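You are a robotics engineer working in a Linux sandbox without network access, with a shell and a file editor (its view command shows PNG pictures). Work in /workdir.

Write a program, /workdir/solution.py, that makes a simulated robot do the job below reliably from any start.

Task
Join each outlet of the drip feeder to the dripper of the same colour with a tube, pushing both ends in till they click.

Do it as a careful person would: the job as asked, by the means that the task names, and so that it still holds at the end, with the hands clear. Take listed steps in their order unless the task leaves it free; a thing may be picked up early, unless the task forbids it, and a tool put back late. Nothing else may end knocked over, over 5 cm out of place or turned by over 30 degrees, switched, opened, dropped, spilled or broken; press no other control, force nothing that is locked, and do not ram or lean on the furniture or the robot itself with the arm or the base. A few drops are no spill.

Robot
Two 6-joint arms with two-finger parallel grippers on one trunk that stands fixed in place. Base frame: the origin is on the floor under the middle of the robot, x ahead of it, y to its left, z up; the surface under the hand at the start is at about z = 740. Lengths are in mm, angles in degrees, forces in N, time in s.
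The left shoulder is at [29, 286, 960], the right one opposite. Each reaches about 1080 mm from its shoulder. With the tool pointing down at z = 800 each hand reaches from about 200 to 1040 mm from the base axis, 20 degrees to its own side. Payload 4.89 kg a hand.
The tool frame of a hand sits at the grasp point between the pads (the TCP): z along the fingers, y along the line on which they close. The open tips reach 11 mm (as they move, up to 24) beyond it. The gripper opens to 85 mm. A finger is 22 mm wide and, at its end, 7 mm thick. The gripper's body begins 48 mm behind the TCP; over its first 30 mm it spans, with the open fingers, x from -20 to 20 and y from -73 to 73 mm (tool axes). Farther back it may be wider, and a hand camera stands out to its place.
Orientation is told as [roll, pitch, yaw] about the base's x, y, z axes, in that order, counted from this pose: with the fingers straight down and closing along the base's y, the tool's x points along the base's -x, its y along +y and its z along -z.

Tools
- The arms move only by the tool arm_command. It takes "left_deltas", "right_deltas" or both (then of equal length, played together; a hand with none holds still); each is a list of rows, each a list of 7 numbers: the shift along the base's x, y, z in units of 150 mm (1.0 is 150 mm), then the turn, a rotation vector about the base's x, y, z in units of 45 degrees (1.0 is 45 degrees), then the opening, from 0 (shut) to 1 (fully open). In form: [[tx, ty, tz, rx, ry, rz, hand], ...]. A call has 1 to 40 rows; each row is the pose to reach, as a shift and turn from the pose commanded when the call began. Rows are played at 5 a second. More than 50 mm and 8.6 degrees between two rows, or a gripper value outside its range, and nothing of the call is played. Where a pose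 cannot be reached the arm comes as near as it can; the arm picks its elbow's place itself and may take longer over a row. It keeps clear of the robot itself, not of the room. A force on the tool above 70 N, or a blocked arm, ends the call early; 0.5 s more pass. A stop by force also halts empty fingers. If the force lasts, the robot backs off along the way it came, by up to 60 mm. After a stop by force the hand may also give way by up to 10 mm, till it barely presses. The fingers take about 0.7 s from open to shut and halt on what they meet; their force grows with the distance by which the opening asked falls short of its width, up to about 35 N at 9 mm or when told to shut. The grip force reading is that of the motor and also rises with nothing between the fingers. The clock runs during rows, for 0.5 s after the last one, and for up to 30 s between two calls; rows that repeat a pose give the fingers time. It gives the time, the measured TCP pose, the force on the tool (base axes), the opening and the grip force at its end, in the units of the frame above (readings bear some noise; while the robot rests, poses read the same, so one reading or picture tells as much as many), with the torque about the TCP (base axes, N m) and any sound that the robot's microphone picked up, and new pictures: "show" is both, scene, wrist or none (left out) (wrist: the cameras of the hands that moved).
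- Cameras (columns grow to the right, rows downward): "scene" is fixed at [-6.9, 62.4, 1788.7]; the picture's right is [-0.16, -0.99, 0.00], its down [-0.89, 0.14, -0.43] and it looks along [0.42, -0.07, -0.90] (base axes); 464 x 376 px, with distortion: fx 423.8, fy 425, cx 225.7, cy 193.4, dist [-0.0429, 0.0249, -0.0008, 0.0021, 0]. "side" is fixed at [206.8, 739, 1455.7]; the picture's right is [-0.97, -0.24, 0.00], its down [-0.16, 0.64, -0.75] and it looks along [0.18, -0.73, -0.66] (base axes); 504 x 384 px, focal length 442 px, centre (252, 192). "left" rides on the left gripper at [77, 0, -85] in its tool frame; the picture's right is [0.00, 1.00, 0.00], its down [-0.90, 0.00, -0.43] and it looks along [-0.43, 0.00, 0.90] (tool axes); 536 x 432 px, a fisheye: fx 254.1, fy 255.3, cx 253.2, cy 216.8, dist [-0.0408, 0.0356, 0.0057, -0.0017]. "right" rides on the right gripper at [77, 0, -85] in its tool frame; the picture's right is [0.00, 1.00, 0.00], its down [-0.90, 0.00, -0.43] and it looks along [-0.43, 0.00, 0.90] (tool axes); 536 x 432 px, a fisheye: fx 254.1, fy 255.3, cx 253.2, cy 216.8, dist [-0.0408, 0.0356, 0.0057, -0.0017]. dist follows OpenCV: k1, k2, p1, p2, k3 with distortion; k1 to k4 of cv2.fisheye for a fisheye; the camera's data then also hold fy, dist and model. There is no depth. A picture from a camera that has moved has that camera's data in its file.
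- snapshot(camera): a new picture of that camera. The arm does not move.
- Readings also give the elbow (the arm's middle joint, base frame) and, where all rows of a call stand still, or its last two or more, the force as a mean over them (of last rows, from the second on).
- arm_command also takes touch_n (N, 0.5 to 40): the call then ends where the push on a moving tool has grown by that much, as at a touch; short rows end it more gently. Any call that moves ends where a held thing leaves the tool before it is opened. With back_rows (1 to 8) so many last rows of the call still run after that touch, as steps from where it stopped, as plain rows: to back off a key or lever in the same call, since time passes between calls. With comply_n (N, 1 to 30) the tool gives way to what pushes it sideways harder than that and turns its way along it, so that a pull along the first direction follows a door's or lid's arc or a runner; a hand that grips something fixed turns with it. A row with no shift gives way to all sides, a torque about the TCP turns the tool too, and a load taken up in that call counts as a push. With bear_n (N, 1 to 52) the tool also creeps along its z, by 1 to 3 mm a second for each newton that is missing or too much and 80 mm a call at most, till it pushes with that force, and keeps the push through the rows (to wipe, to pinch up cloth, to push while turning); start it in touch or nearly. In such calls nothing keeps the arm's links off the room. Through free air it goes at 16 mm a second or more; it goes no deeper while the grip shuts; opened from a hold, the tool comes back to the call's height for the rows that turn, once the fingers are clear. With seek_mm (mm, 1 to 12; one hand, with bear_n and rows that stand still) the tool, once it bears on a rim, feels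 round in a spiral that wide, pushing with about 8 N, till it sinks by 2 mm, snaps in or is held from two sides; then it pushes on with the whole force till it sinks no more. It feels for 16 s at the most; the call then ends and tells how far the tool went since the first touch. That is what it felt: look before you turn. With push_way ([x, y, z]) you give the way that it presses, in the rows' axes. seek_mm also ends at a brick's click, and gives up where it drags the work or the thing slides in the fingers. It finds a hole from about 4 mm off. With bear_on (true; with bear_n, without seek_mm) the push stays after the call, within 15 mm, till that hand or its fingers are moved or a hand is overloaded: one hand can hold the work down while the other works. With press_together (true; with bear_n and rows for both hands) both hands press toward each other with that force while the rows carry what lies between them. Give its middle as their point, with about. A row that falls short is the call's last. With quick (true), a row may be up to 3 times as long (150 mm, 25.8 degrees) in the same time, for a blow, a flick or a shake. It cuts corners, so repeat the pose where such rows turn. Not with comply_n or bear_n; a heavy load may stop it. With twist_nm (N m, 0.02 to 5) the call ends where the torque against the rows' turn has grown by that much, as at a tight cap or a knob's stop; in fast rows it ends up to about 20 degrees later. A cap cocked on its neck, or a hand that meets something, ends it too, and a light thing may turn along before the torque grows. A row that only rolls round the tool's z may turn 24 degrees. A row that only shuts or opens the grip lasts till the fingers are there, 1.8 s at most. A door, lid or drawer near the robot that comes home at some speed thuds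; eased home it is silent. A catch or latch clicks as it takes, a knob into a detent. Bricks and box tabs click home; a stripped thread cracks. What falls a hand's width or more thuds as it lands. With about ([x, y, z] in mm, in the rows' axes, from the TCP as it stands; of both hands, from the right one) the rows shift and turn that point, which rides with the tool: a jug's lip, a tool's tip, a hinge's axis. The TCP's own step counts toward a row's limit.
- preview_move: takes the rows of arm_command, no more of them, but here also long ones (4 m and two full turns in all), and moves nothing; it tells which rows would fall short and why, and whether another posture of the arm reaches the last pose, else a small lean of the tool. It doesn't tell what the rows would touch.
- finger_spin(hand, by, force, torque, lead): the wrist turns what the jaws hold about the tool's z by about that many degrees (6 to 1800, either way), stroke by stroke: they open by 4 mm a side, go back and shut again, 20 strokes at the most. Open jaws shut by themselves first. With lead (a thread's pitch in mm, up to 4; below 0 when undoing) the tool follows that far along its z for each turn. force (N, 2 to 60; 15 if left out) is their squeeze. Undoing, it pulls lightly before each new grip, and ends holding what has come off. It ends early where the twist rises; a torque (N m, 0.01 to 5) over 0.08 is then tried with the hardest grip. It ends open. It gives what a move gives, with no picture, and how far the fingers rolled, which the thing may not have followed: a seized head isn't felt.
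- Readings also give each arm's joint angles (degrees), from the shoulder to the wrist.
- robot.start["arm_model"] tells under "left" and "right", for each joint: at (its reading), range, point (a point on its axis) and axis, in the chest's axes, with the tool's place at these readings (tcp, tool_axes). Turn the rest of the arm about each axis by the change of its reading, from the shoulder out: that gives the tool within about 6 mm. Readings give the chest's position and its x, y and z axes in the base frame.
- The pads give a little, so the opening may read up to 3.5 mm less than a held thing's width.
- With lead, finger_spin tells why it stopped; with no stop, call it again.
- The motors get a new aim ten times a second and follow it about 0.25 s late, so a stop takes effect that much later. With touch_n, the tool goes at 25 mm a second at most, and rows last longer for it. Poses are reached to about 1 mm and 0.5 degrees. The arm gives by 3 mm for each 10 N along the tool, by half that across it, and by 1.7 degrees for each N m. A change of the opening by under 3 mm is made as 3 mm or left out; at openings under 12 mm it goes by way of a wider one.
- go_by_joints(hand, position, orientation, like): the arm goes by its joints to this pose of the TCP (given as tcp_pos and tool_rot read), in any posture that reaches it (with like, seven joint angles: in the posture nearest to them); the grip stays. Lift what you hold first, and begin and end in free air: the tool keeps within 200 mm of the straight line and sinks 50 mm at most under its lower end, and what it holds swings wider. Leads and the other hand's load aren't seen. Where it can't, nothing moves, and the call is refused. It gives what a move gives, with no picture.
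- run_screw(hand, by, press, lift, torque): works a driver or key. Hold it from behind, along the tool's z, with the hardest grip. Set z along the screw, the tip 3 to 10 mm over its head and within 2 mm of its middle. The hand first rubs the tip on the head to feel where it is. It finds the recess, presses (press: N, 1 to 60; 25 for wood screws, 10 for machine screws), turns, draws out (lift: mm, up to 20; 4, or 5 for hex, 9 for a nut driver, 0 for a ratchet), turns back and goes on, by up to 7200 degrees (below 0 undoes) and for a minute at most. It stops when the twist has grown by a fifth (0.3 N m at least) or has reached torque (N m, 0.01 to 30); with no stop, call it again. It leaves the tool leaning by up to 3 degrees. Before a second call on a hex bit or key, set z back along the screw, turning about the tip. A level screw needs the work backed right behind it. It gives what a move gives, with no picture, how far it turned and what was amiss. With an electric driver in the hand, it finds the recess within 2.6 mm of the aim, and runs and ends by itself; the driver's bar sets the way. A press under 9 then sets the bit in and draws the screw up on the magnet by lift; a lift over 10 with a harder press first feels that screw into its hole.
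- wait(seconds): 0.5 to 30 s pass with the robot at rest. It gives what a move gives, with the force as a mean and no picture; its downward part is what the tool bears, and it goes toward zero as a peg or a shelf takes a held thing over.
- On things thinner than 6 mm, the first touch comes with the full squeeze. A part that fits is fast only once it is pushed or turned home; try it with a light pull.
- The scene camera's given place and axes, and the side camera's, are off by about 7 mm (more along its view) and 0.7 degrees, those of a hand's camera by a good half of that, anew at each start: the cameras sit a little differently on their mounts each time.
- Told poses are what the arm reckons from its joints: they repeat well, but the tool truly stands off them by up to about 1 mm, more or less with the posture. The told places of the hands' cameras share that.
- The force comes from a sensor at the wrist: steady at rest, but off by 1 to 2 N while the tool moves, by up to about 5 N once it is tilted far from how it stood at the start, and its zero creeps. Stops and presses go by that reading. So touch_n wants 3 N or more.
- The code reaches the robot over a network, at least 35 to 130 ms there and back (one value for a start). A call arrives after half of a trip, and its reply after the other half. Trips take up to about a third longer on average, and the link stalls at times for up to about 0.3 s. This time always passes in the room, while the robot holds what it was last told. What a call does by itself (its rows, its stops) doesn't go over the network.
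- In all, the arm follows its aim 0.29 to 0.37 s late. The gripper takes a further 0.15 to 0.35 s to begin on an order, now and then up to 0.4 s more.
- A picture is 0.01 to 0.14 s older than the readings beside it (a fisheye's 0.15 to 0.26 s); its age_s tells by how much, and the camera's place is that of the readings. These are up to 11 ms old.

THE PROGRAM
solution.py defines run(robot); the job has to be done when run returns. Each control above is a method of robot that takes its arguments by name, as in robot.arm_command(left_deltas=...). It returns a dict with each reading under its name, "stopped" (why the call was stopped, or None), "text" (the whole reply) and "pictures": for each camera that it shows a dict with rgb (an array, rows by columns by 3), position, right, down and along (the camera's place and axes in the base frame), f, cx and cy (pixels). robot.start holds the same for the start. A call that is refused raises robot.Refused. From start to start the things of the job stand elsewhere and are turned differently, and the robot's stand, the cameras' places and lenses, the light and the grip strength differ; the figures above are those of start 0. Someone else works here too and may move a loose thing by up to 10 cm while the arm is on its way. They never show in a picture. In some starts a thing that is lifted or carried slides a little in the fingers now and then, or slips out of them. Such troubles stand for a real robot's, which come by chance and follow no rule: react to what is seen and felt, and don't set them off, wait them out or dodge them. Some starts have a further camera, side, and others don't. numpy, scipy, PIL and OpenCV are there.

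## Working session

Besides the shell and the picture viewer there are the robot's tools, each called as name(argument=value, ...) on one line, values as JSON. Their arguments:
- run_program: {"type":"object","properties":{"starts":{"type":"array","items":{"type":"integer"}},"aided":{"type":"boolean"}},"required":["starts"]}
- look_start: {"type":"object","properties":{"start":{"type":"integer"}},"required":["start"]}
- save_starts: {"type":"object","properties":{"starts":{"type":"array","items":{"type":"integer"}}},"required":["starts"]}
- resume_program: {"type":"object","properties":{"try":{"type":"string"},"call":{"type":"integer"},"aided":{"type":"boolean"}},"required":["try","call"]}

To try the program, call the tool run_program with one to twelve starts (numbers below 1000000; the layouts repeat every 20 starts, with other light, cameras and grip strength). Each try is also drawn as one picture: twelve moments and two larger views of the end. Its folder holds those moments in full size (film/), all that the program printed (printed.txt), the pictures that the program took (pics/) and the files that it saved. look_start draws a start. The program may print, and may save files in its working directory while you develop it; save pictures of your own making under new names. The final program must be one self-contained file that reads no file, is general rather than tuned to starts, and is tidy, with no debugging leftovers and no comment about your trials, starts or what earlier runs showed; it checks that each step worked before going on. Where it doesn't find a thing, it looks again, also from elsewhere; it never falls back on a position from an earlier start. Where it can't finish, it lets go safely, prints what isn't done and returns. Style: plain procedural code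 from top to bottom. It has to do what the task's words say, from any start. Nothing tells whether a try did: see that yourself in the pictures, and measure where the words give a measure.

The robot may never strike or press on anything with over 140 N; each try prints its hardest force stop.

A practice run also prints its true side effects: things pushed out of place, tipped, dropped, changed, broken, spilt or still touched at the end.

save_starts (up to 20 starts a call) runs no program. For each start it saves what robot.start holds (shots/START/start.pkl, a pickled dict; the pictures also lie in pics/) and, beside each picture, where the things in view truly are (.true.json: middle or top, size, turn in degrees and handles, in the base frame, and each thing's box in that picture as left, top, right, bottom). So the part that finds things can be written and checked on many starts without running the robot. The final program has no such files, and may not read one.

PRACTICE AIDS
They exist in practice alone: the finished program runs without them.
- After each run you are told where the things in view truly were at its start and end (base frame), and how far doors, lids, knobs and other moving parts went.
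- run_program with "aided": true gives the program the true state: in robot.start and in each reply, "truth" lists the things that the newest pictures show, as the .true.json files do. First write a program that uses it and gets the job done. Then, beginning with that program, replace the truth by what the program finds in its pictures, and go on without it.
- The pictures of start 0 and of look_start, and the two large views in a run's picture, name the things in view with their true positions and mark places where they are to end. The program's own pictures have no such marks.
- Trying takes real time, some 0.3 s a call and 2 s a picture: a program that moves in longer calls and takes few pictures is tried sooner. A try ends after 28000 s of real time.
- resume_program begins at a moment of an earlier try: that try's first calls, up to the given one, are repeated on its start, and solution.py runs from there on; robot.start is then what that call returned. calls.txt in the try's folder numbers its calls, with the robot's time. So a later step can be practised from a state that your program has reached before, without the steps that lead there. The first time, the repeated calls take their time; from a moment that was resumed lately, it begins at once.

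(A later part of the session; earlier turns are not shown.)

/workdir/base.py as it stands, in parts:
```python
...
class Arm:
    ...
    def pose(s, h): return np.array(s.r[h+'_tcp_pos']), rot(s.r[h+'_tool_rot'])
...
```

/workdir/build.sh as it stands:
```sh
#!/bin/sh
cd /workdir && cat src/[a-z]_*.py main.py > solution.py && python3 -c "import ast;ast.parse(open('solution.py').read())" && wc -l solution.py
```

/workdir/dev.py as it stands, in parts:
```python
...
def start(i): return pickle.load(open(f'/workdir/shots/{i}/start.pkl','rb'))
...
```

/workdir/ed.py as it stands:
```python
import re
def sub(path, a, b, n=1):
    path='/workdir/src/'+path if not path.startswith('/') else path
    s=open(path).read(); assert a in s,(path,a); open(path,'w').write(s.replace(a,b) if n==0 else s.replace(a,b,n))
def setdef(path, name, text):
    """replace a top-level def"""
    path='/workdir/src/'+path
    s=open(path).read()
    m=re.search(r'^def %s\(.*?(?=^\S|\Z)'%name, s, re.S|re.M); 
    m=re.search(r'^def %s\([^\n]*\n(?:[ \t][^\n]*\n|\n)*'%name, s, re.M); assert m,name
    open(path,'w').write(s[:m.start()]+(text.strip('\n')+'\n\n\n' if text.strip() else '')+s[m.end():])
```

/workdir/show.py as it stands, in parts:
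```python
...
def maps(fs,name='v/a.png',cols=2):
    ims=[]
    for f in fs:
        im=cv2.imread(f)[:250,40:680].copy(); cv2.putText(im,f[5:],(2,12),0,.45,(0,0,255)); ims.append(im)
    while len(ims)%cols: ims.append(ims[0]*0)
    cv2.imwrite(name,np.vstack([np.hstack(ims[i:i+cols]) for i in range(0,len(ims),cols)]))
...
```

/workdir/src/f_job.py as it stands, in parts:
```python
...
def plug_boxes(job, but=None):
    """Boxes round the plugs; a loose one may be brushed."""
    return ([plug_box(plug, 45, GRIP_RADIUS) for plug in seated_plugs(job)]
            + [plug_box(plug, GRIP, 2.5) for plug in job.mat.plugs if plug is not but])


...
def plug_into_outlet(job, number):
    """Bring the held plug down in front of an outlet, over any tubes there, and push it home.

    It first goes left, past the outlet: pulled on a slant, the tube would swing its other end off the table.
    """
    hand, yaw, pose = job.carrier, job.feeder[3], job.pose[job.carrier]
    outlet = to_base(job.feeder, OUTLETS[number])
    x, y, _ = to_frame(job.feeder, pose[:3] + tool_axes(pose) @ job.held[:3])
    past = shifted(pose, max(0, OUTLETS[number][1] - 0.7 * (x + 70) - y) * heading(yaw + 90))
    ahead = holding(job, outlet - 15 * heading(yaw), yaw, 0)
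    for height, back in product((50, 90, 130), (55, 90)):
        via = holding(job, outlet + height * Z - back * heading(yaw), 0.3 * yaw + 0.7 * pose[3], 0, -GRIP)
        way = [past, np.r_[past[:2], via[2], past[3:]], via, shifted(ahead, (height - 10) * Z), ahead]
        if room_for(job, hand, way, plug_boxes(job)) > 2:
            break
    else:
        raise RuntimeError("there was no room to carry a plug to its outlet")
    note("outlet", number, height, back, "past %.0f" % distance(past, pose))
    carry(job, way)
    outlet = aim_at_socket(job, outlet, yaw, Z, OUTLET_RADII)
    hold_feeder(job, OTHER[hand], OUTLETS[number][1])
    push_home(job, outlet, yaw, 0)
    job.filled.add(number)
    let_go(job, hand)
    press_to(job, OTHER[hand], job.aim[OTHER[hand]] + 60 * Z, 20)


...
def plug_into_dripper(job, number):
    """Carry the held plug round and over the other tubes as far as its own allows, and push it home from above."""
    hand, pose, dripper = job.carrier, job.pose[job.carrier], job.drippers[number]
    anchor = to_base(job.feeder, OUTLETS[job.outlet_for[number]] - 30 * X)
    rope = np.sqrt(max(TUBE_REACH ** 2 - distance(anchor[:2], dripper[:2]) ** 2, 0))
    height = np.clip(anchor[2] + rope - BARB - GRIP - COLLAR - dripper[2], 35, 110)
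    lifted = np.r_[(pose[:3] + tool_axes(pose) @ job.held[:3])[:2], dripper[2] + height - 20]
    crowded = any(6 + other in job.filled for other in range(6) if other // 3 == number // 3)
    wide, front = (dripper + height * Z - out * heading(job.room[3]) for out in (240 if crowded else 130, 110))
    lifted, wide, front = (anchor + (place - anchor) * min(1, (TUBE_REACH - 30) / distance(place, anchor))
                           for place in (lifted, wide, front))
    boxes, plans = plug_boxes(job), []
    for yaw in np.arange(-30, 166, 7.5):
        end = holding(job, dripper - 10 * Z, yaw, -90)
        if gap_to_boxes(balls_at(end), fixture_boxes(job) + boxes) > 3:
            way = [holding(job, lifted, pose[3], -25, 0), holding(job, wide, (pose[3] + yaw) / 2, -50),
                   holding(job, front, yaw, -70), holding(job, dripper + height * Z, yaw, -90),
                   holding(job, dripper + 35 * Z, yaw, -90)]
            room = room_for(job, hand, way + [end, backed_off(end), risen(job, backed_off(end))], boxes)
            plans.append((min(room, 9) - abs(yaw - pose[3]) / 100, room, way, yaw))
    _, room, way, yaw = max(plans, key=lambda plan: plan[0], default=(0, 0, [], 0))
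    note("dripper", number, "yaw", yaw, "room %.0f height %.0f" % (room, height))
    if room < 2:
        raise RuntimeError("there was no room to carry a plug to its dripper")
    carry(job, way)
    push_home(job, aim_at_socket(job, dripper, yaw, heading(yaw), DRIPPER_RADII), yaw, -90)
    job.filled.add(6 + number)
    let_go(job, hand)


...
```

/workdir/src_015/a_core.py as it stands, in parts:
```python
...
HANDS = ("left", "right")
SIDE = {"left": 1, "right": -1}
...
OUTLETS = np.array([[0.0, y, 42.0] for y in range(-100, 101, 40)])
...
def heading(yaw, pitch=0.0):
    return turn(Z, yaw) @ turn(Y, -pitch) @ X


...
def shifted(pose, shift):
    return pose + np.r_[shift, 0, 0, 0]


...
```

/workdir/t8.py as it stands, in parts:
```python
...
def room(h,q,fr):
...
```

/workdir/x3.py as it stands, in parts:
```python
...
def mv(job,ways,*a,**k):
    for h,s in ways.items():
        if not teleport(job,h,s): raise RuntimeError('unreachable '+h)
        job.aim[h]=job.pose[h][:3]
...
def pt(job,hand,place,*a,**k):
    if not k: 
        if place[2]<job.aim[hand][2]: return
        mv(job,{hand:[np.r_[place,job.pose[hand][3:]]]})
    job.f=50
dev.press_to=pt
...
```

```bash
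cd /workdir && python3 - <<'EOF'
s=open('x3.py').read()
s=s.replace("        mv(job,{hand:[np.r_[place,job.pose[hand][3:]]]})\n    job.f=50","        return mv(job,{hand:[np.r_[place,job.pose[hand][3:]]]})\n    job.f=50")
open('x3.py','w').write(s)
EOF
export OMP_NUM_THREADS=1 OPENBLAS_NUM_THREADS=1; (python3 x3.py 0 2 3 6 10 > /tmp/a.txt &  python3 x3.py 13 16 17 1 4 > /tmp/b.txt; wait); cat /tmp/a.txt /tmp/b.txt
```

```text
0 FAIL there was no room to carry a plug to its outlet 23s d2 90.0/12/50 | d0 75.0/11/110 | pick [-58, -186, 6] right 15.0 0.0 91.0
2 FAIL there was no room to carry a plug to its outlet 20s d2 90.0/12/50 | d0 105.0/13/110 | pick [-58, -186, 6] right 15.0 0.0 88.0
3 FAIL there was no room to carry a plug to its outlet 19s d2 90.0/12/50 | d0 105.0/10/110 | pick [-58, -186, 6] right 15.0 0.0 90.0
6 FAIL there was no room to carry a plug to its outlet 21s d2 82.5/12/50 | d0 67.5/11/110 | pick [-58, -186, 6] right 15.0 0.0 84.0
10 FAIL there was no room to carry a plug to its outlet 17s d2 97.5/12/50 | d0 112.5/14/110 | pick [-58, -186, 6] right 15.0 0.0 94.0
13 FAIL there was no room to carry a plug to its outlet 24s d2 90.0/12/50 | d0 75.0/11/110 | pick [-58, -186, 6] right 15.0 0.0 93.0
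16 FAIL there was no room to carry a plug to its outlet 20s d2 90.0/12/50 | d0 105.0/9/110 | pick [-58, -186, 6] right 15.0 0.0 90.0
17 FAIL there was no room to carry a plug to its outlet 14s d2 90.0/12/50 | d0 75.0/10/110 | pick [-58, -186, 6] right 15.0 0.0 91.0
1 FAIL there was no room to carry a plug to its outlet 10s d2 82.5/12/50 | d0 67.5/11/110 | pick [-58, -186, 6] right 15.0 0.0 86.0
4 FAIL there was no room to carry a plug to its outlet 12s d2 90.0/12/50 | d0 75.0/11/110 | pick [-58, -186, 6] right 15.0 0.0 93.0
```

```bash
cd /workdir && cat > p1.py <<'EOF'
from ed import *
sub('f_job.py','''    past = shifted(pose, max(0, OUTLETS[number][1] - 0.7 * (x + 70) - y) * heading(yaw + 90))
''','''    past = shifted(pose, (x < -100) * max(0, OUTLETS[number][1] - 0.7 * (x + 70) - y) * heading(yaw + 90))
''')
sub('f_job.py','It first goes left, past the outlet: pulled on a slant, the tube would swing its other end off the table.','A plug from far out first goes left, past the outlet, or the tube would swing its other end off the table.')
EOF
python3 p1.py; export OMP_NUM_THREADS=1 OPENBLAS_NUM_THREADS=1; (python3 x3.py 0 2 3 6 10 > /tmp/a.txt &  python3 x3.py 13 16 17 1 4 > /tmp/b.txt; wait); cat /tmp/a.txt /tmp/b.txt
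```

```text
0 ok 32s d2 90.0/12/50 | d0 75.0/11/110 | d4 105.0/10/110 | d3 157.5/12/110 | drag left [-171, 157, 24] [-160, -38, 24] -7 spin 1 | d1 150.0/13/110 | drag right [-83, 157, 24] [-160, -158, 24] -7 spin 1 | d5 150.0/13/50
2 ok 41s d2 90.0/12/50 | d0 105.0/13/110 | d4 97.5/9/110 | d3 157.5/17/110 | drag left [-171, 157, 24] [-160, -38, 24] -10 spin 1 | d1 30.0/11/110 | drag right [-83, 157, 24] [-160, -158, 24] -10 spin 1 | d5 30.0/11/50
3 ok 49s d2 90.0/12/50 | d0 105.0/10/110 | d4 112.5/10/110 | d3 157.5/14/110 | drag left [-171, 157, 24] [-160, -38, 24] -9 spin 1 | d1 30.0/13/110 | drag right [-83, 157, 24] [-160, -158, 24] -9 spin 1 | d5 30.0/13/50
6 ok 37s d2 82.5/12/50 | d0 67.5/11/110 | d4 97.5/10/110 | d3 150.0/11/110 | drag left [-171, 157, 24] [-160, -38, 24] -14 spin 1 | d1 142.5/12/110 | drag right [-83, 157, 24] [-160, -158, 24] -14 spin 1 | d5 142.5/12/50
10 ok 32s d2 97.5/12/50 | d0 112.5/14/110 | d4 105.0/9/110 | d3 15.0/9/110 | drag left [-171, 157, 24] [-160, -38, 24] -4 spin 1 | d1 37.5/10/110 | drag right [-83, 157, 24] [-160, -158, 24] -4 spin 1 | d5 37.5/10/50
13 ok 33s d2 90.0/12/50 | d0 75.0/11/110 | d4 105.0/9/110 | d3 165.0/20/110 | drag left [-171, 157, 24] [-160, -38, 24] -5 spin 1 | d1 37.5/9/110 | drag right [-83, 157, 24] [-160, -158, 24] -5 spin 1 | d5 37.5/9/50
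16 ok 40s d2 90.0/12/50 | d0 105.0/9/110 | d4 120.0/15/110 | d3 157.5/13/110 | drag left [-171, 157, 24] [-160, -38, 24] -8 spin 1 | d1 30.0/14/110 | drag right [-83, 157, 24] [-160, -158, 24] -8 spin 1 | d5 30.0/14/50
17 ok 45s d2 90.0/12/50 | d0 75.0/10/110 | d4 120.0/15/110 | d3 157.5/13/110 | drag left [-171, 157, 24] [-160, -38, 24] -8 spin 1 | d1 30.0/14/110 | drag right [-83, 157, 24] [-160, -158, 24] -8 spin 1 | d5 30.0/14/50
1 ok 30s d2 82.5/12/50 | d0 67.5/11/110 | d4 97.5/9/110 | d3 157.5/19/110 | drag left [-171, 157, 24] [-160, -38, 24] -12 spin 1 | d1 30.0/10/110 | drag right [-83, 157, 24] [-160, -158, 24] -12 spin 1 | d5 30.0/10/50
4 ok 30s d2 90.0/12/50 | d0 75.0/11/110 | d4 105.0/9/110 | d3 165.0/19/110 | drag left [-171, 157, 24] [-160, -38, 24] -5 spin 1 | d1 37.5/10/110 | drag right [-83, 157, 24] [-160, -158, 24] -5 spin 1 | d5 37.5/10/50
```

```bash
cd /workdir && cat > p1.py <<'EOF'
from ed import *
sub('f_job.py','np.arange(-30, 166, 7.5)','np.arange(-45, 166, 7.5)')
sub('f_job.py','min(room, 9) - abs(yaw - pose[3]) / 100','min(room, 8) - abs(yaw - untwisted) / 40')
sub('f_job.py','    boxes, plans = plug_boxes(job), []\n','    boxes, plans, untwisted = plug_boxes(job), [], job.room[3] + 55 * SIDE[hand]\n')
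EOF
python3 p1.py; export OMP_NUM_THREADS=1 OPENBLAS_NUM_THREADS=1; (python3 x3.py 0 2 3 6 10 > /tmp/a.txt &  python3 x3.py 13 16 17 1 4 > /tmp/b.txt; wait); cat /tmp/a.txt /tmp/b.txt | sed 's/| drag[^|]*//g'; ./build.sh
```

```text
0 ok 50s d2 52.5/12/50 | d0 52.5/12/110 | d4 -15.0/16/110 | d3 -30.0/13/110 | d1 30.0/14/110 | d5 7.5/17/50
2 ok 41s d2 52.5/12/50 | d0 52.5/12/110 | d4 -22.5/15/110 | d3 -37.5/8/110 | d1 30.0/11/110 | d5 0.0/18/50
3 ok 36s d2 52.5/12/50 | d0 52.5/12/110 | d4 -30.0/14/110 | d3 -30.0/14/110 | d1 30.0/13/110 | d5 -15.0/16/50
6 ok 42s d2 52.5/11/50 | d0 52.5/11/110 | d4 -22.5/15/110 | d3 -37.5/12/110 | d1 30.0/8/110 | d5 -7.5/16/50
10 ok 37s d2 60.0/12/50 | d0 60.0/12/110 | d4 -22.5/14/110 | d3 -30.0/10/110 | d1 37.5/10/110 | d5 -7.5/8/50
13 ok 57s d2 60.0/12/50 | d0 60.0/12/110 | d4 -30.0/14/110 | d3 -30.0/10/110 | d1 37.5/9/110 | d5 -7.5/16/50
16 ok 38s d2 52.5/12/50 | d0 52.5/12/110 | d4 -22.5/14/110 | d3 -30.0/13/110 | d1 30.0/14/110 | d5 -7.5/17/50
17 ok 51s d2 52.5/12/50 | d0 52.5/12/110 | d4 -15.0/15/110 | d3 -30.0/13/110 | d1 30.0/14/110 | d5 0.0/18/50
1 ok 34s d2 52.5/12/50 | d0 52.5/12/110 | d4 -22.5/14/110 | d3 -37.5/10/110 | d1 30.0/10/110 | d5 0.0/17/50
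4 ok 33s d2 60.0/12/50 | d0 60.0/12/110 | d4 -30.0/14/110 | d3 -30.0/10/110 | d1 37.5/10/110 | d5 -7.5/16/50
1253 solution.py
```

```bash
cd /workdir && python3 -c "
from dev import *
m=start(0)['arm_model']
for h in HANDS: print(h,m[h]['range'],m[h]['at'])
"; python3 show.py 015_start2 | cut -c1-330 | head -24;  python3 -c "
from show import *
maps(sorted(glob.glob('runs/015_start2/map_*.png'))[1:7])"
```

```text
left [[-170.0, 170.0], [-95.0, 112.0], [0.0, 0.0], [2.0, 164.0], [-66.0, 273.0], [-170.0, 170.0], [-175.0, 175.0]] [13.14, 4.28, 0.0, 95.96, 100.3, 90.02, 13.14]
right [[-170.0, 170.0], [-95.0, 112.0], [0.0, 0.0], [2.0, 164.0], [-66.0, 273.0], [-170.0, 170.0], [-175.0, 175.0]] [-7.26, 0.7, 0.0, 98.21, 98.94, 89.93, -7.34]
52 checkpoint call 40
64 over 6 tubes sure 0.87 []
64 pick [-59.1 100.5 6.5 92.0 0.0] left 15 -10 90.0 | fit [-58.6 99.7 8.6 90.0 0.6] match 0.90 | near [-58.4 99.9 7.7 89.0 -2.4] match 0.89 | down [0.3 -0.5 0.1 0 -0.2 -0.3] [0.3 -0.1 0.6] | grip 12.7 held [-13.3 0 25.4 180 14.8] y 0.4
84 outlet 3 50 55 | in hand [0 -0.7 1.4 0 2.6] tip 1.9 match 0.81 | socket [0 0.2 0.2] clarity 0.22 drift 0.7 | hold [-4.8 -7.1 42.2] [75 0 125.] -15 15
     push (0,0) 2.4/4 4.9/6 5.8/11 7.2/18 11.9/13! | checkpoint call 73
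116 over 5 tubes sure 1.00 [[-101.9 77.6 6.5 77.0 0.0]]
116 pick [-101.9 77.6 6.5 77.0 0.0] left 32 0 75.0 | fit [-102.0 78.5 7.6 74.3 -4.2] match 0.88 | near [-101.6 79.9 6.5 75.8 -2.7] match 0.87 | down [1 -0.2 0.1 -0.3 -0.2 0.1] [0.6 0.2 0.7] | grip 12.7 held [-9.5 0 30.1 180 31.8] y 1.2
132 dripper 2 yaw 70 room 11 height 54 | in hand [0 -0.3 0.4 0 1.2] tip 0.7 match 0.89 | socket [0.9 0.2 0 ] clarity 0.67 drift 0.3
     push (0,0) 2.3/2 4.6/6 7.0/7 8.5/13 12.8/10! | checkpoint call 101
157 over 5 tubes sure 1.00 []
157 pick [-146.1 100.4 6.5 92.0 0.0] left 15 0 90.0 | fit [-146.1 100.2 8.2 89.2 -1.1] match 0.89 | near [-145.9 101.2 7.1 89.0 -1.8] match 0.91 | down [-0.1 0.2 -0.1 0.1 0.3 -0.2] [-0.2 0.2 0.7] | grip 12.7 held [-12.6 0 24.6 180 15.2] y -0.2
173 outlet 2 50 55 | in hand [0 -0.5 -0.3 0 -0.4] tip -0.3 match 0.81 | socket [0 0.6 0.1] clarity 0.21 drift 0.5 | hold [-4.1 -6.5 40.4] [75 -40 125.] -15 15
     push (0,0) 2.1/2 3.8/5 6.7/8 8.3/14 12.5/11! | checkpoint call 134
204 over 4 tubes sure 1.00 [[-174.8 100.5 6.5 77.0 0.0]]
209 pick [-174.8 100.5 6.5 77.0 0.0] right 32 0 75.0 | fit [-174.8 101.2 7.0 79.5 -4.5] match 0.90 | near [-174.0 103.5 5.3 80.2 -1.6] match 0.90 | down [0.3 0.4 -0.3 0.1 0 0 ] [-1.3 -0.2 0.6] | grip 12.7 held [-9 0 30.2 180 32 ] y 0.2
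222 dripper 5 yaw 85 room 11 height 55 | in hand [0 0.9 0.3 0 -1.6] tip -0.0 match 0.87 | socket [-0.5 0.3 0 ] clarity 0.56 drift -0.9
     push (0,0) 2.2/3 4.5/4 6.9/5 8.5/11 12.4/6! | checkpoint call 163
249 over 4 tubes sure 1.00 []
249 pick [-58.0 -184.7 6.5 92.0 0.0] right 15 0 90.0 | fit [-58.1 -185.4 7.0 89.2 -0.3] match 0.84 | near [-58.3 -185.7 6.6 88.5 -3.5] match 0.90 | down [-0.2 0.5 0 -0.1 0 -0.1] [-1.5 0.2 0.6] | grip 13.1 held [-12.7 0 24.4 180 15 ] y -0.1
265 outlet 0 50 55 | in hand [0 0.3 -0.7 0 -1.7] tip -1.0 match 0.82 | socket [0 0.2 0.1] clarity 0.58 drift -0.3 | hold [-7.3 15.7 40.4] [70 -40 125.] -10 25
     push (0,0) 1.1/2 4.6/4 5.9/10 9.0/12 11.1/13! | checkpoint call 197
297 over 3 tubes sure 1.00 [[-144.0 -45.1 6.5 92.0 0.0]]
297 pick [-144.0 -45.1 6.5 92.0 0.0] right 32 0 90.0 | fit [-143.4 -43.1 5.3 89.9 0.2] match 0.89 | near [-143.8 -43.6 5.5 89.7 -2.9] match 0.90 | down [0.3 -0.1 0.6 0.2 0.4 -0.1] [-1 -0.7 1.3] | grip 12.7 held [-9.2 0 30.7 180 32.4] y 0.3
313 dripper 4 yaw 100 room 11 height 110 | in hand [0 1 0.8 0 -2.3] tip 0.3 match 0.89 | socket [-0.6 -0.1 0 ] clarity 0.78 drift -1.0
```

View /workdir/v/a.png

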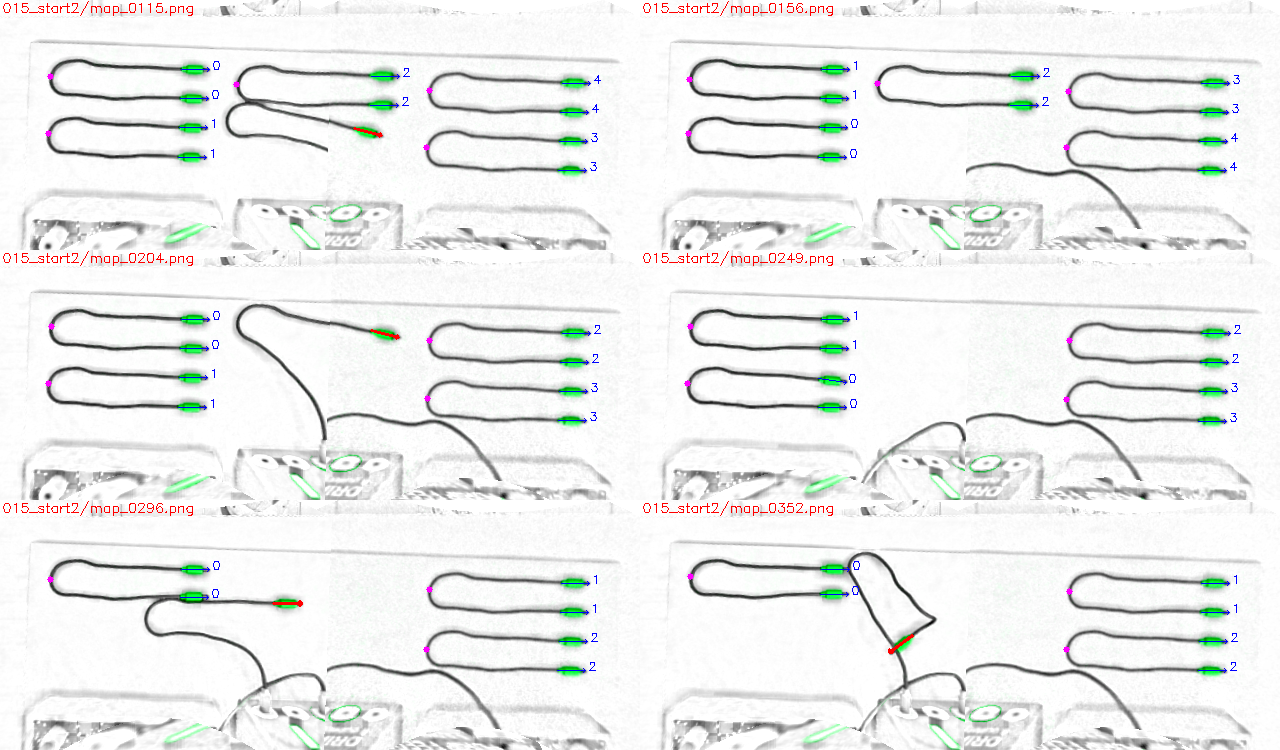

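```bash
cd /workdir && cat > p1.py <<'EOF'
from ed import *
sub('f_job.py','job.room[3] + 55 * SIDE[hand]\n','job.room[3] + (55 if hand == "left" else -20 if job.room[0] > 540 else 170)\n')
sub('f_job.py','np.arange(-45, 166, 7.5)','np.arange(-45, 181, 7.5)')
EOF
python3 p1.py; ./build.sh
```

```text
1253 solution.py
```

run_program(starts=[22,23])

```text
start 22: the program ran to its end; ended at 578 s after 414 calls; force stops 0; side effects: none; picture: runs/016_start22/film.png
truly, at the start (base frame, mm): drip tube middle [467.0, 89.0, 752.0]; tube end middle [450.0, 214.0, 755.0], turned 38.0 degrees; tube end middle [494.0, 213.0, 755.0], turned 30.0 degrees; drip tube middle [455.0, -196.0, 752.0]; tube end middle [439.0, -70.0, 755.0], turned 38.0 degrees; tube end middle [483.0, -72.0, 755.0], turned 30.0 degrees; drip tube middle [444.0, -481.0, 752.0]; tube end middle [427.0, -355.0, 755.0], turned 38.0 degrees; tube end middle [471.0, -357.0, 755.0], turned 30.0 degrees; drip tube middle [555.0, 85.0, 752.0]; tube end middle [538.0, 211.0, 755.0], turned 38.0 degrees; tube end middle [582.0, 209.0, 755.0], turned 30.0 degrees; drip tube middle [543.0, -199.0, 752.0]; tube end middle [527.0, -74.0, 755.0], turned 38.0 degrees; tube end middle [571.0, -76.0, 755.0], turned 30.0 degrees; drip tube middle [532.0, -484.0, 752.0]
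truly, at the end (base frame, mm): drip tube middle [467.0, 89.0, 752.0]; tube end middle [450.0, 214.0, 756.0], turned 14.0 degrees; tube end middle [494.0, 213.0, 756.0], turned 19.0 degrees; drip tube middle [551.0, -20.0, 851.0]; tube end middle [663.0, 34.0, 839.0], turned -118.0 degrees; tube end middle [619.0, -109.0, 791.0], turned 120.0 degrees; drip tube middle [439.0, -327.0, 769.0]; tube end middle [272.0, -352.0, 669.0], turned -17.0 degrees; tube end middle [614.0, -229.0, 791.0], turned 121.0 degrees; drip tube middle [555.0, 85.0, 752.0]; tube end middle [538.0, 211.0, 756.0], turned 16.0 degrees; tube end middle [582.0, 209.0, 756.0], turned 10.0 degrees; drip tube middle [596.0, 29.0, 833.0]; tube end middle [669.0, 194.0, 840.0], turned -125.0 degrees; tube end middle [617.0, -148.0, 791.0], turned 81.0 degrees; drip tube middle [552.0, -380.0, 842.0]
............................................................................................................................................................................................................................................................................................................................................................................................................................................................................................................................................................................................................................................................................................................................................................................................................................................................................................................................................................................................................................................................................................................................................................................................................................................................................................................................................................................................................................................................................................................................................................................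...................................................................................................................................................................................................................................................................................................................................................................................................................................................................................................................................................................................................................................................................................................................................................................................................................................................................................................................................................................................
  578 filled [0, 1, 3, 4, 6, 8, 10]

start 23: the program ran to its end; ended at 387 s after 246 calls; force stops 0; side effects: dr tube5 b is still touched; picture: runs/016_start23/film.png
truly, at the start (base frame, mm): drip tube middle [274.0, 190.0, 752.0]; tube end middle [253.0, 315.0, 755.0], turned 40.0 degrees; tube end middle [297.0, 314.0, 755.0], turned 32.0 degrees; drip tube middle [272.0, -95.0, 752.0]; tube end middle [251.0, 30.0, 755.0], turned 40.0 degrees; tube end middle [295.0, 29.0, 755.0], turned 32.0 degrees; drip tube middle [270.0, -380.0, 752.0]; tube end middle [249.0, -255.0, 755.0], turned 40.0 degrees; tube end middle [293.0, -256.0, 755.0], turned 32.0 degrees; drip tube middle [362.0, 189.0, 752.0]; tube end middle [341.0, 314.0, 755.0], turned 40.0 degrees; tube end middle [385.0, 313.0, 755.0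], turned 32.0 degrees; drip tube middle [360.0, -96.0, 752.0]; tube end middle [339.0, 29.0, 755.0], turned 40.0 degrees; tube end middle [383.0, 28.0, 755.0], turned 32.0 degrees; drip tube middle [358.0, -381.0, 752.0]
truly, at the end (base frame, mm): drip tube middle [274.0, 190.0, 752.0]; tube end middle [254.0, 315.0, 756.0], turned 15.0 degrees; tube end middle [298.0, 314.0, 756.0], turned 13.0 degrees; drip tube middle [362.0, 83.0, 853.0]; tube end middle [472.0, 142.0, 839.0], turned -119.0 degrees; tube end middle [432.0, -3.0, 791.0], turned 139.0 degrees; drip tube middle [269.0, -380.0, 752.0]; tube end middle [249.0, -255.0, 756.0], turned 20.0 degrees; tube end middle [287.0, -256.0, 756.0], turned 4.0 degrees; drip tube middle [362.0, 189.0, 752.0]; tube end middle [342.0, 314.0, 756.0], turned 15.0 degrees; tube end middle [385.0, 313.0, 756.0], turned 13.0 degrees; drip tube middle [406.0, 135.0, 833.0]; tube end middle [473.0, 302.0, 839.0], turned -113.0 degrees; tube end middle [432.0, -42.0, 791.0], turned 83.0 degrees; drip tube middle [319.0, -237.0, 760.0]
.................................................................................................................................................................................................................................................................................................................................................................................................................................................................................................................................................................................................................................................................................................................................................................................................................................................................................................................................................................................................................................................................................................................................................................................................................................................................................................................................................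........................................................................................................................................................................................................................................................................................................................................................................................................................................................................................................................................................................................................................................................................................................................................................................................................................................................................................................................................................................................................................................................................................................................................................................................................................
  387 filled [3, 4, 6, 8]
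```

```bash
cd /workdir; python3 show.py 016_start22 240 | cut -c1-400; python3 show.py 016_start23 240| cut -c1-400;  python3 -c "
from show import *
maps(sorted(glob.glob('runs/016_start22/map_*.png'))[5:]+sorted(glob.glob('runs/016_start23/map_*.png'))[5:])"
```

```text
     push (-2.5,0) 1.8/4 2.8/9 4.3/14 5.2/22 (0,2.5) 0.8/4 4.6/4 4.9/12 (0,-2.5) -0.3/9 (5,0) -0.3/8 (-5,0) -0.2/9 (2.5,2.5) -0.3/9 (2.5,-2.5) -0.4/8 (-2.5,2.5) 2.5/4 3.3/8 (-2.5,-2.5) 0.0/8 (7.5,0) 0.0/8 (-7.5,0) -0.1/9
Trying again: a plug did not go into its socket | checkpoint call 207
310 over 4 tubes sure 1.00 [[-200.9 170.6 6.5 92.4 0.0]]
310 pick [-200.9 170.6 6.5 92.4 0.0] left 32 0 90.0 | fit [-199.5 169.8 7.0 90.7 -24.0] match 0.81 | near [-199.7 169.8 7.4 90.2 -22.0] match 0.89 | down [0.5 0.2 0.3 0 -0.1 -0.1] [-0.5 0.3 -0.4] | grip 12.9 held [-10.4 0 31.1 180 31.9] y 0.4
326 dripper 0 yaw 52.5 room 12 height 110 | in hand [0 -1 0.9 0 -0.6] tip 0.7 match 0.82 | socket [0.2 0.5 0 ] clarity 0.74 drift 1.0
     push (0,0) 1.7/3 4.6/6 5.6/8 8.8/8 11.0/10! | checkpoint call 234
353 over 4 tubes sure 1.00 []
353 pick [-59.7 -185.2 6.5 92.4 0.0] right 15 0 90.0 | fit [-58.8 -186.9 8.9 88.6 -2.9] match 0.87 | near [-57.5 -183.9 6.2 89.8 1.7] match 0.91 | down [-0.1 -0.2 0.3 -0.1 -0.1 0 ] [-0.6 0 2.1] | grip 13.1 held [-14 0 26.3 180 14.9] y -0.2
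369 outlet 0 50 55 past 0 | in hand [0 -0.6 0 0 -0.7] tip -0.1 match 0.87 | socket [0 0.5 0.7] clarity 0.69 drift 0.6 | hold [-6.3 15.7 41.2] [70 -40 125.] -10 25
     push (0,0) 3.3/0 5.3/2 7.0/5 10.3/9 10.9/15 15.6/9! | checkpoint call 269
403 over 3 tubes sure 1.00 [[-149.7 -44.9 6.5 92.4 0.0]]
403 pick [-149.7 -44.9 6.5 92.4 0.0] right 32 0 90.0 | fit [-148.9 -43.7 7.0 91.2 0.5] match 0.89 | near [-148.5 -42.8 6.2 90.5 -1.6] match 0.89 | down [0.2 0.5 0.1 0 0.1 0.2] [-0.1 0.6 1 ] | grip 12.9 held [-10 0 30.7 180 32.1] y 0.1
420 dripper 4 yaw -22.5 room 15 height 110 | in hand [0 -0.9 1.7 0 -0.7] tip 1.6 match 0.88 | socket [-0.7 0.2 0 ] clarity 1.37 drift 0.9
     push (0,0) 2.8/2 4.7/6 7.1/7 8.7/14 13.0/9! | checkpoint call 298
454 over 3 tubes sure 1.00 []
454 pick [-154.3 -186.2 6.5 92.4 0.0] right 15 0 90.0 | fit [-154.4 -186.5 8.5 91.5 -2.2] match 0.86 | near [-154.1 -185.6 7.8 92.1 0.5] match 0.93 | down [0.4 0.7 -0.1 0 -0.1 0 ] [-0.3 0.5 0.5] | grip 13.1 held [-13.6 0 24.4 180 14.9] y 0.4
470 outlet 1 50 55 past 186 | in hand [0 -0.7 2.1 0 1.1] tip 2.3 match 0.87 | socket [0 0.3 0.5] clarity 0.42 drift 0.7 | hold [-7.2 14.1 40.9] [70 0 125.] -10 25
     push (0,0) 2.4/-0 4.8/4 7.1/3 9.2/10 10.6/15 14.5/12! | checkpoint call 334
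505 over 2 tubes sure 1.00 [[-297.7 -13.6 6.5 122.4 0.0]]
505 drag right [-207.9 -165.3 24 ] [-165.5 -176.2 24 ] yaw -72 spin -32 | grip 4.4 [-0.8 0.7 4.1] | checkpoint call 346
524 over 2 tubes sure 0.00 []
528 over 2 tubes sure 0.00 []
532 over 2 tubes sure 0.00 []
537 over 2 tubes sure 0.00 []
Trying again: the free end of a tube was not seen | checkpoint call 370
543 over 2 tubes sure 0.00 []
548 over 2 tubes sure 0.00 []
552 over 2 tubes sure 0.00 []
557 over 2 tubes sure 0.00 []
Trying again: the free end of a tube was not seen | checkpoint call 393
563 over 2 tubes sure 0.00 []
567 over 2 tubes sure 0.00 []
571 over 2 tubes sure 0.00 []
576 over 2 tubes sure 0.00 []
Trying again: the free end of a tube was not seen
ring handling of the above exception another exception occurred:

Traceback (most recent call last):
 File "solution.py" line 1248 in run
 fill(job 6 + number)
 ~~~~^^^^^^^^^^^^^^^^^
 File "solution.py" line 1168 in fill
 dev_trouble()
 ~~~~~~~~~~~^^
 File "solution.py" line 1210 in dev_trouble
 if DEV.troubles > MAX_TROUBLES: raise SystemError("too many troubles")
 ^^^^^^^^^^^^^^^^^^^^^^^^^^^^^^^^^^^^^^
SystemError: too many troubles

578 filled [0 1 3 4 6 8 10]
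Trying again: a plug did not go into its socket
242 over 5 tubes sure 1.00 []
242 pick [-145.0 99.5 6.5 90.6 0.0] left 15 0 90.0 | fit [-145.5 99.1 7.0 89.8 0.1] match 0.88 | near [-145.5 100.1 5.8 89.9 -1.9] match 0.88 | down [-0.4 -0.2 -0.5 0.3 0.1 0 ] [-0.5 0.4 0.2] | grip 12.7 held [-14.5 0 24.6 180 15.1] y -0.4
259 outlet 4 50 55 past 12 | in hand [0 -0.4 -0.5 0 -1.1] tip -0.8 match 0.75 | socket [0 0.2 0.1] clarity 0.17 drift 0.4 | hold [-6.7 -9.4 43.7] [75 40 125.] -15 15
     push (0,0) 2.3/1 4.1/4 7.0/6 8.8/12 13.1/8! | checkpoint call 183
291 over 4 tubes sure 1.00 [[-198.2 168.0 6.5 90.6 0.0]]
291 pick [-198.2 168.0 6.5 90.6 0.0] left 32 0 90.0 | fit [-197.7 167.2 6.7 88.4 -1.2] match 0.82 | near [-198.0 167.2 6.2 89.3 -4.2] match 0.89 | down [0.3 -0.1 0 -0.3 0.1 0 ] [-1.2 1.1 -0.2] | grip 12.7 held [-10.8 0 30.8 180 31.7] y 0.3
308 dripper 0 yaw 52.5 room 12 height 110 | in hand [0 -0.3 0.7 0 -1.2] tip 0.5 match 0.88 | socket [0.5 0.6 0 ] clarity 0.55 drift 0.3
     push (0,0) 2.4/3 4.2/6 6.3/8 10.7/9 12.5/13! | checkpoint call 211
340 over 4 tubes sure 0.80 []
340 pick [-58.1 -186.1 6.5 90.6 0.0] right 15 0 90.0 | fit [-57.5 -186.6 9.1 87.2 -6.4] match 0.83 | near [-57.2 -185.4 7.2 88.6 -5.4] match 0.88 | down [0.5 0.2 0.2 0.1 -0.1 0.3] [0.4 -0.5 0.7] | grip 12.7 held [-14 0 25 180 14.9] y 0.2
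356 outlet 0 50 55 past 0 | in hand [0 -0.3 1.5 0 -0.7] tip 1.3 match 0.79 | socket [0 0.8 0.3] clarity 0.62 drift 0.3 | hold [-4.9 11.1 42.4] [75 -42 125.] -15 15
     push (0,0) 2.7/1 4.8/5 6.8/8 8.0/15 9.7/19 11.7/21 14.5/21 17.2/22
Trying again: a plug did not go into its socket
387 short t: 387.4
left_tcp_pos: [370.8 171.1 980.1]
left_tool_rot: [-0.3 0.5 -0.6]
left_force: [0.1 -0.6 0.2]
left_moment: [0.09 0.02 -0.01]
left_width: 0.0
left_gripper_force: 21.9
left_joint angles: [18.8 -11.5 0.0 124.6 112.8 89.5 18.1]
left_elbow: [-22.1 440.9 1377.0]
right_tcp_pos: [402.1 -162.2 811.7]
right_tool_rot: [0.0 -14.9 -0.5]
right_force: [1.1 0.7 -0.8]
right_moment: [-0.09 0.13 -0.02]
right_width: 12.7
right_gripper_force: 26.8
right_joint angles: [22.1 12.2 0.0 142.1 168.1 95.7 22.0]
right_elbow: [141.0 -380.0 1375.1]
left joints allow a turn about the tool's z of: [190.0 -150.0]
chest position: [-0.1 0.1 960.0]
chest axes: [[1.0 0.0001 0.0001] [-0.0001 1.0 -0.0001] [-0.0001 0.0001 1.0]]
 run
 fill(job job.outlet_for[number])
 ~~~~^^^^^^^^^^^^^^^^^^^^^^^^^^^^^
 File "solution.py" line 1169 in fill
 clear_hands(job)
 ~~~~~~~~~~~^^^^^
 File "solution.py" line 1147 in clear_hands
 move(job {idle: [risen(job job.pose[idle]) rest_pose(job idle)]})
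 ~~~~^^^^^^^^^^^^^^^^^^^^^^^^^^^^^^^^^^^^^^^^^^^^^^^^^^^^^^^^^^^^^^^^^
 File "solution.py" line 597 in move
 raise RuntimeError("an arm fell short of its goal")
RuntimeError: an arm fell short of its goal

387 filled [3 4 6 8]
```

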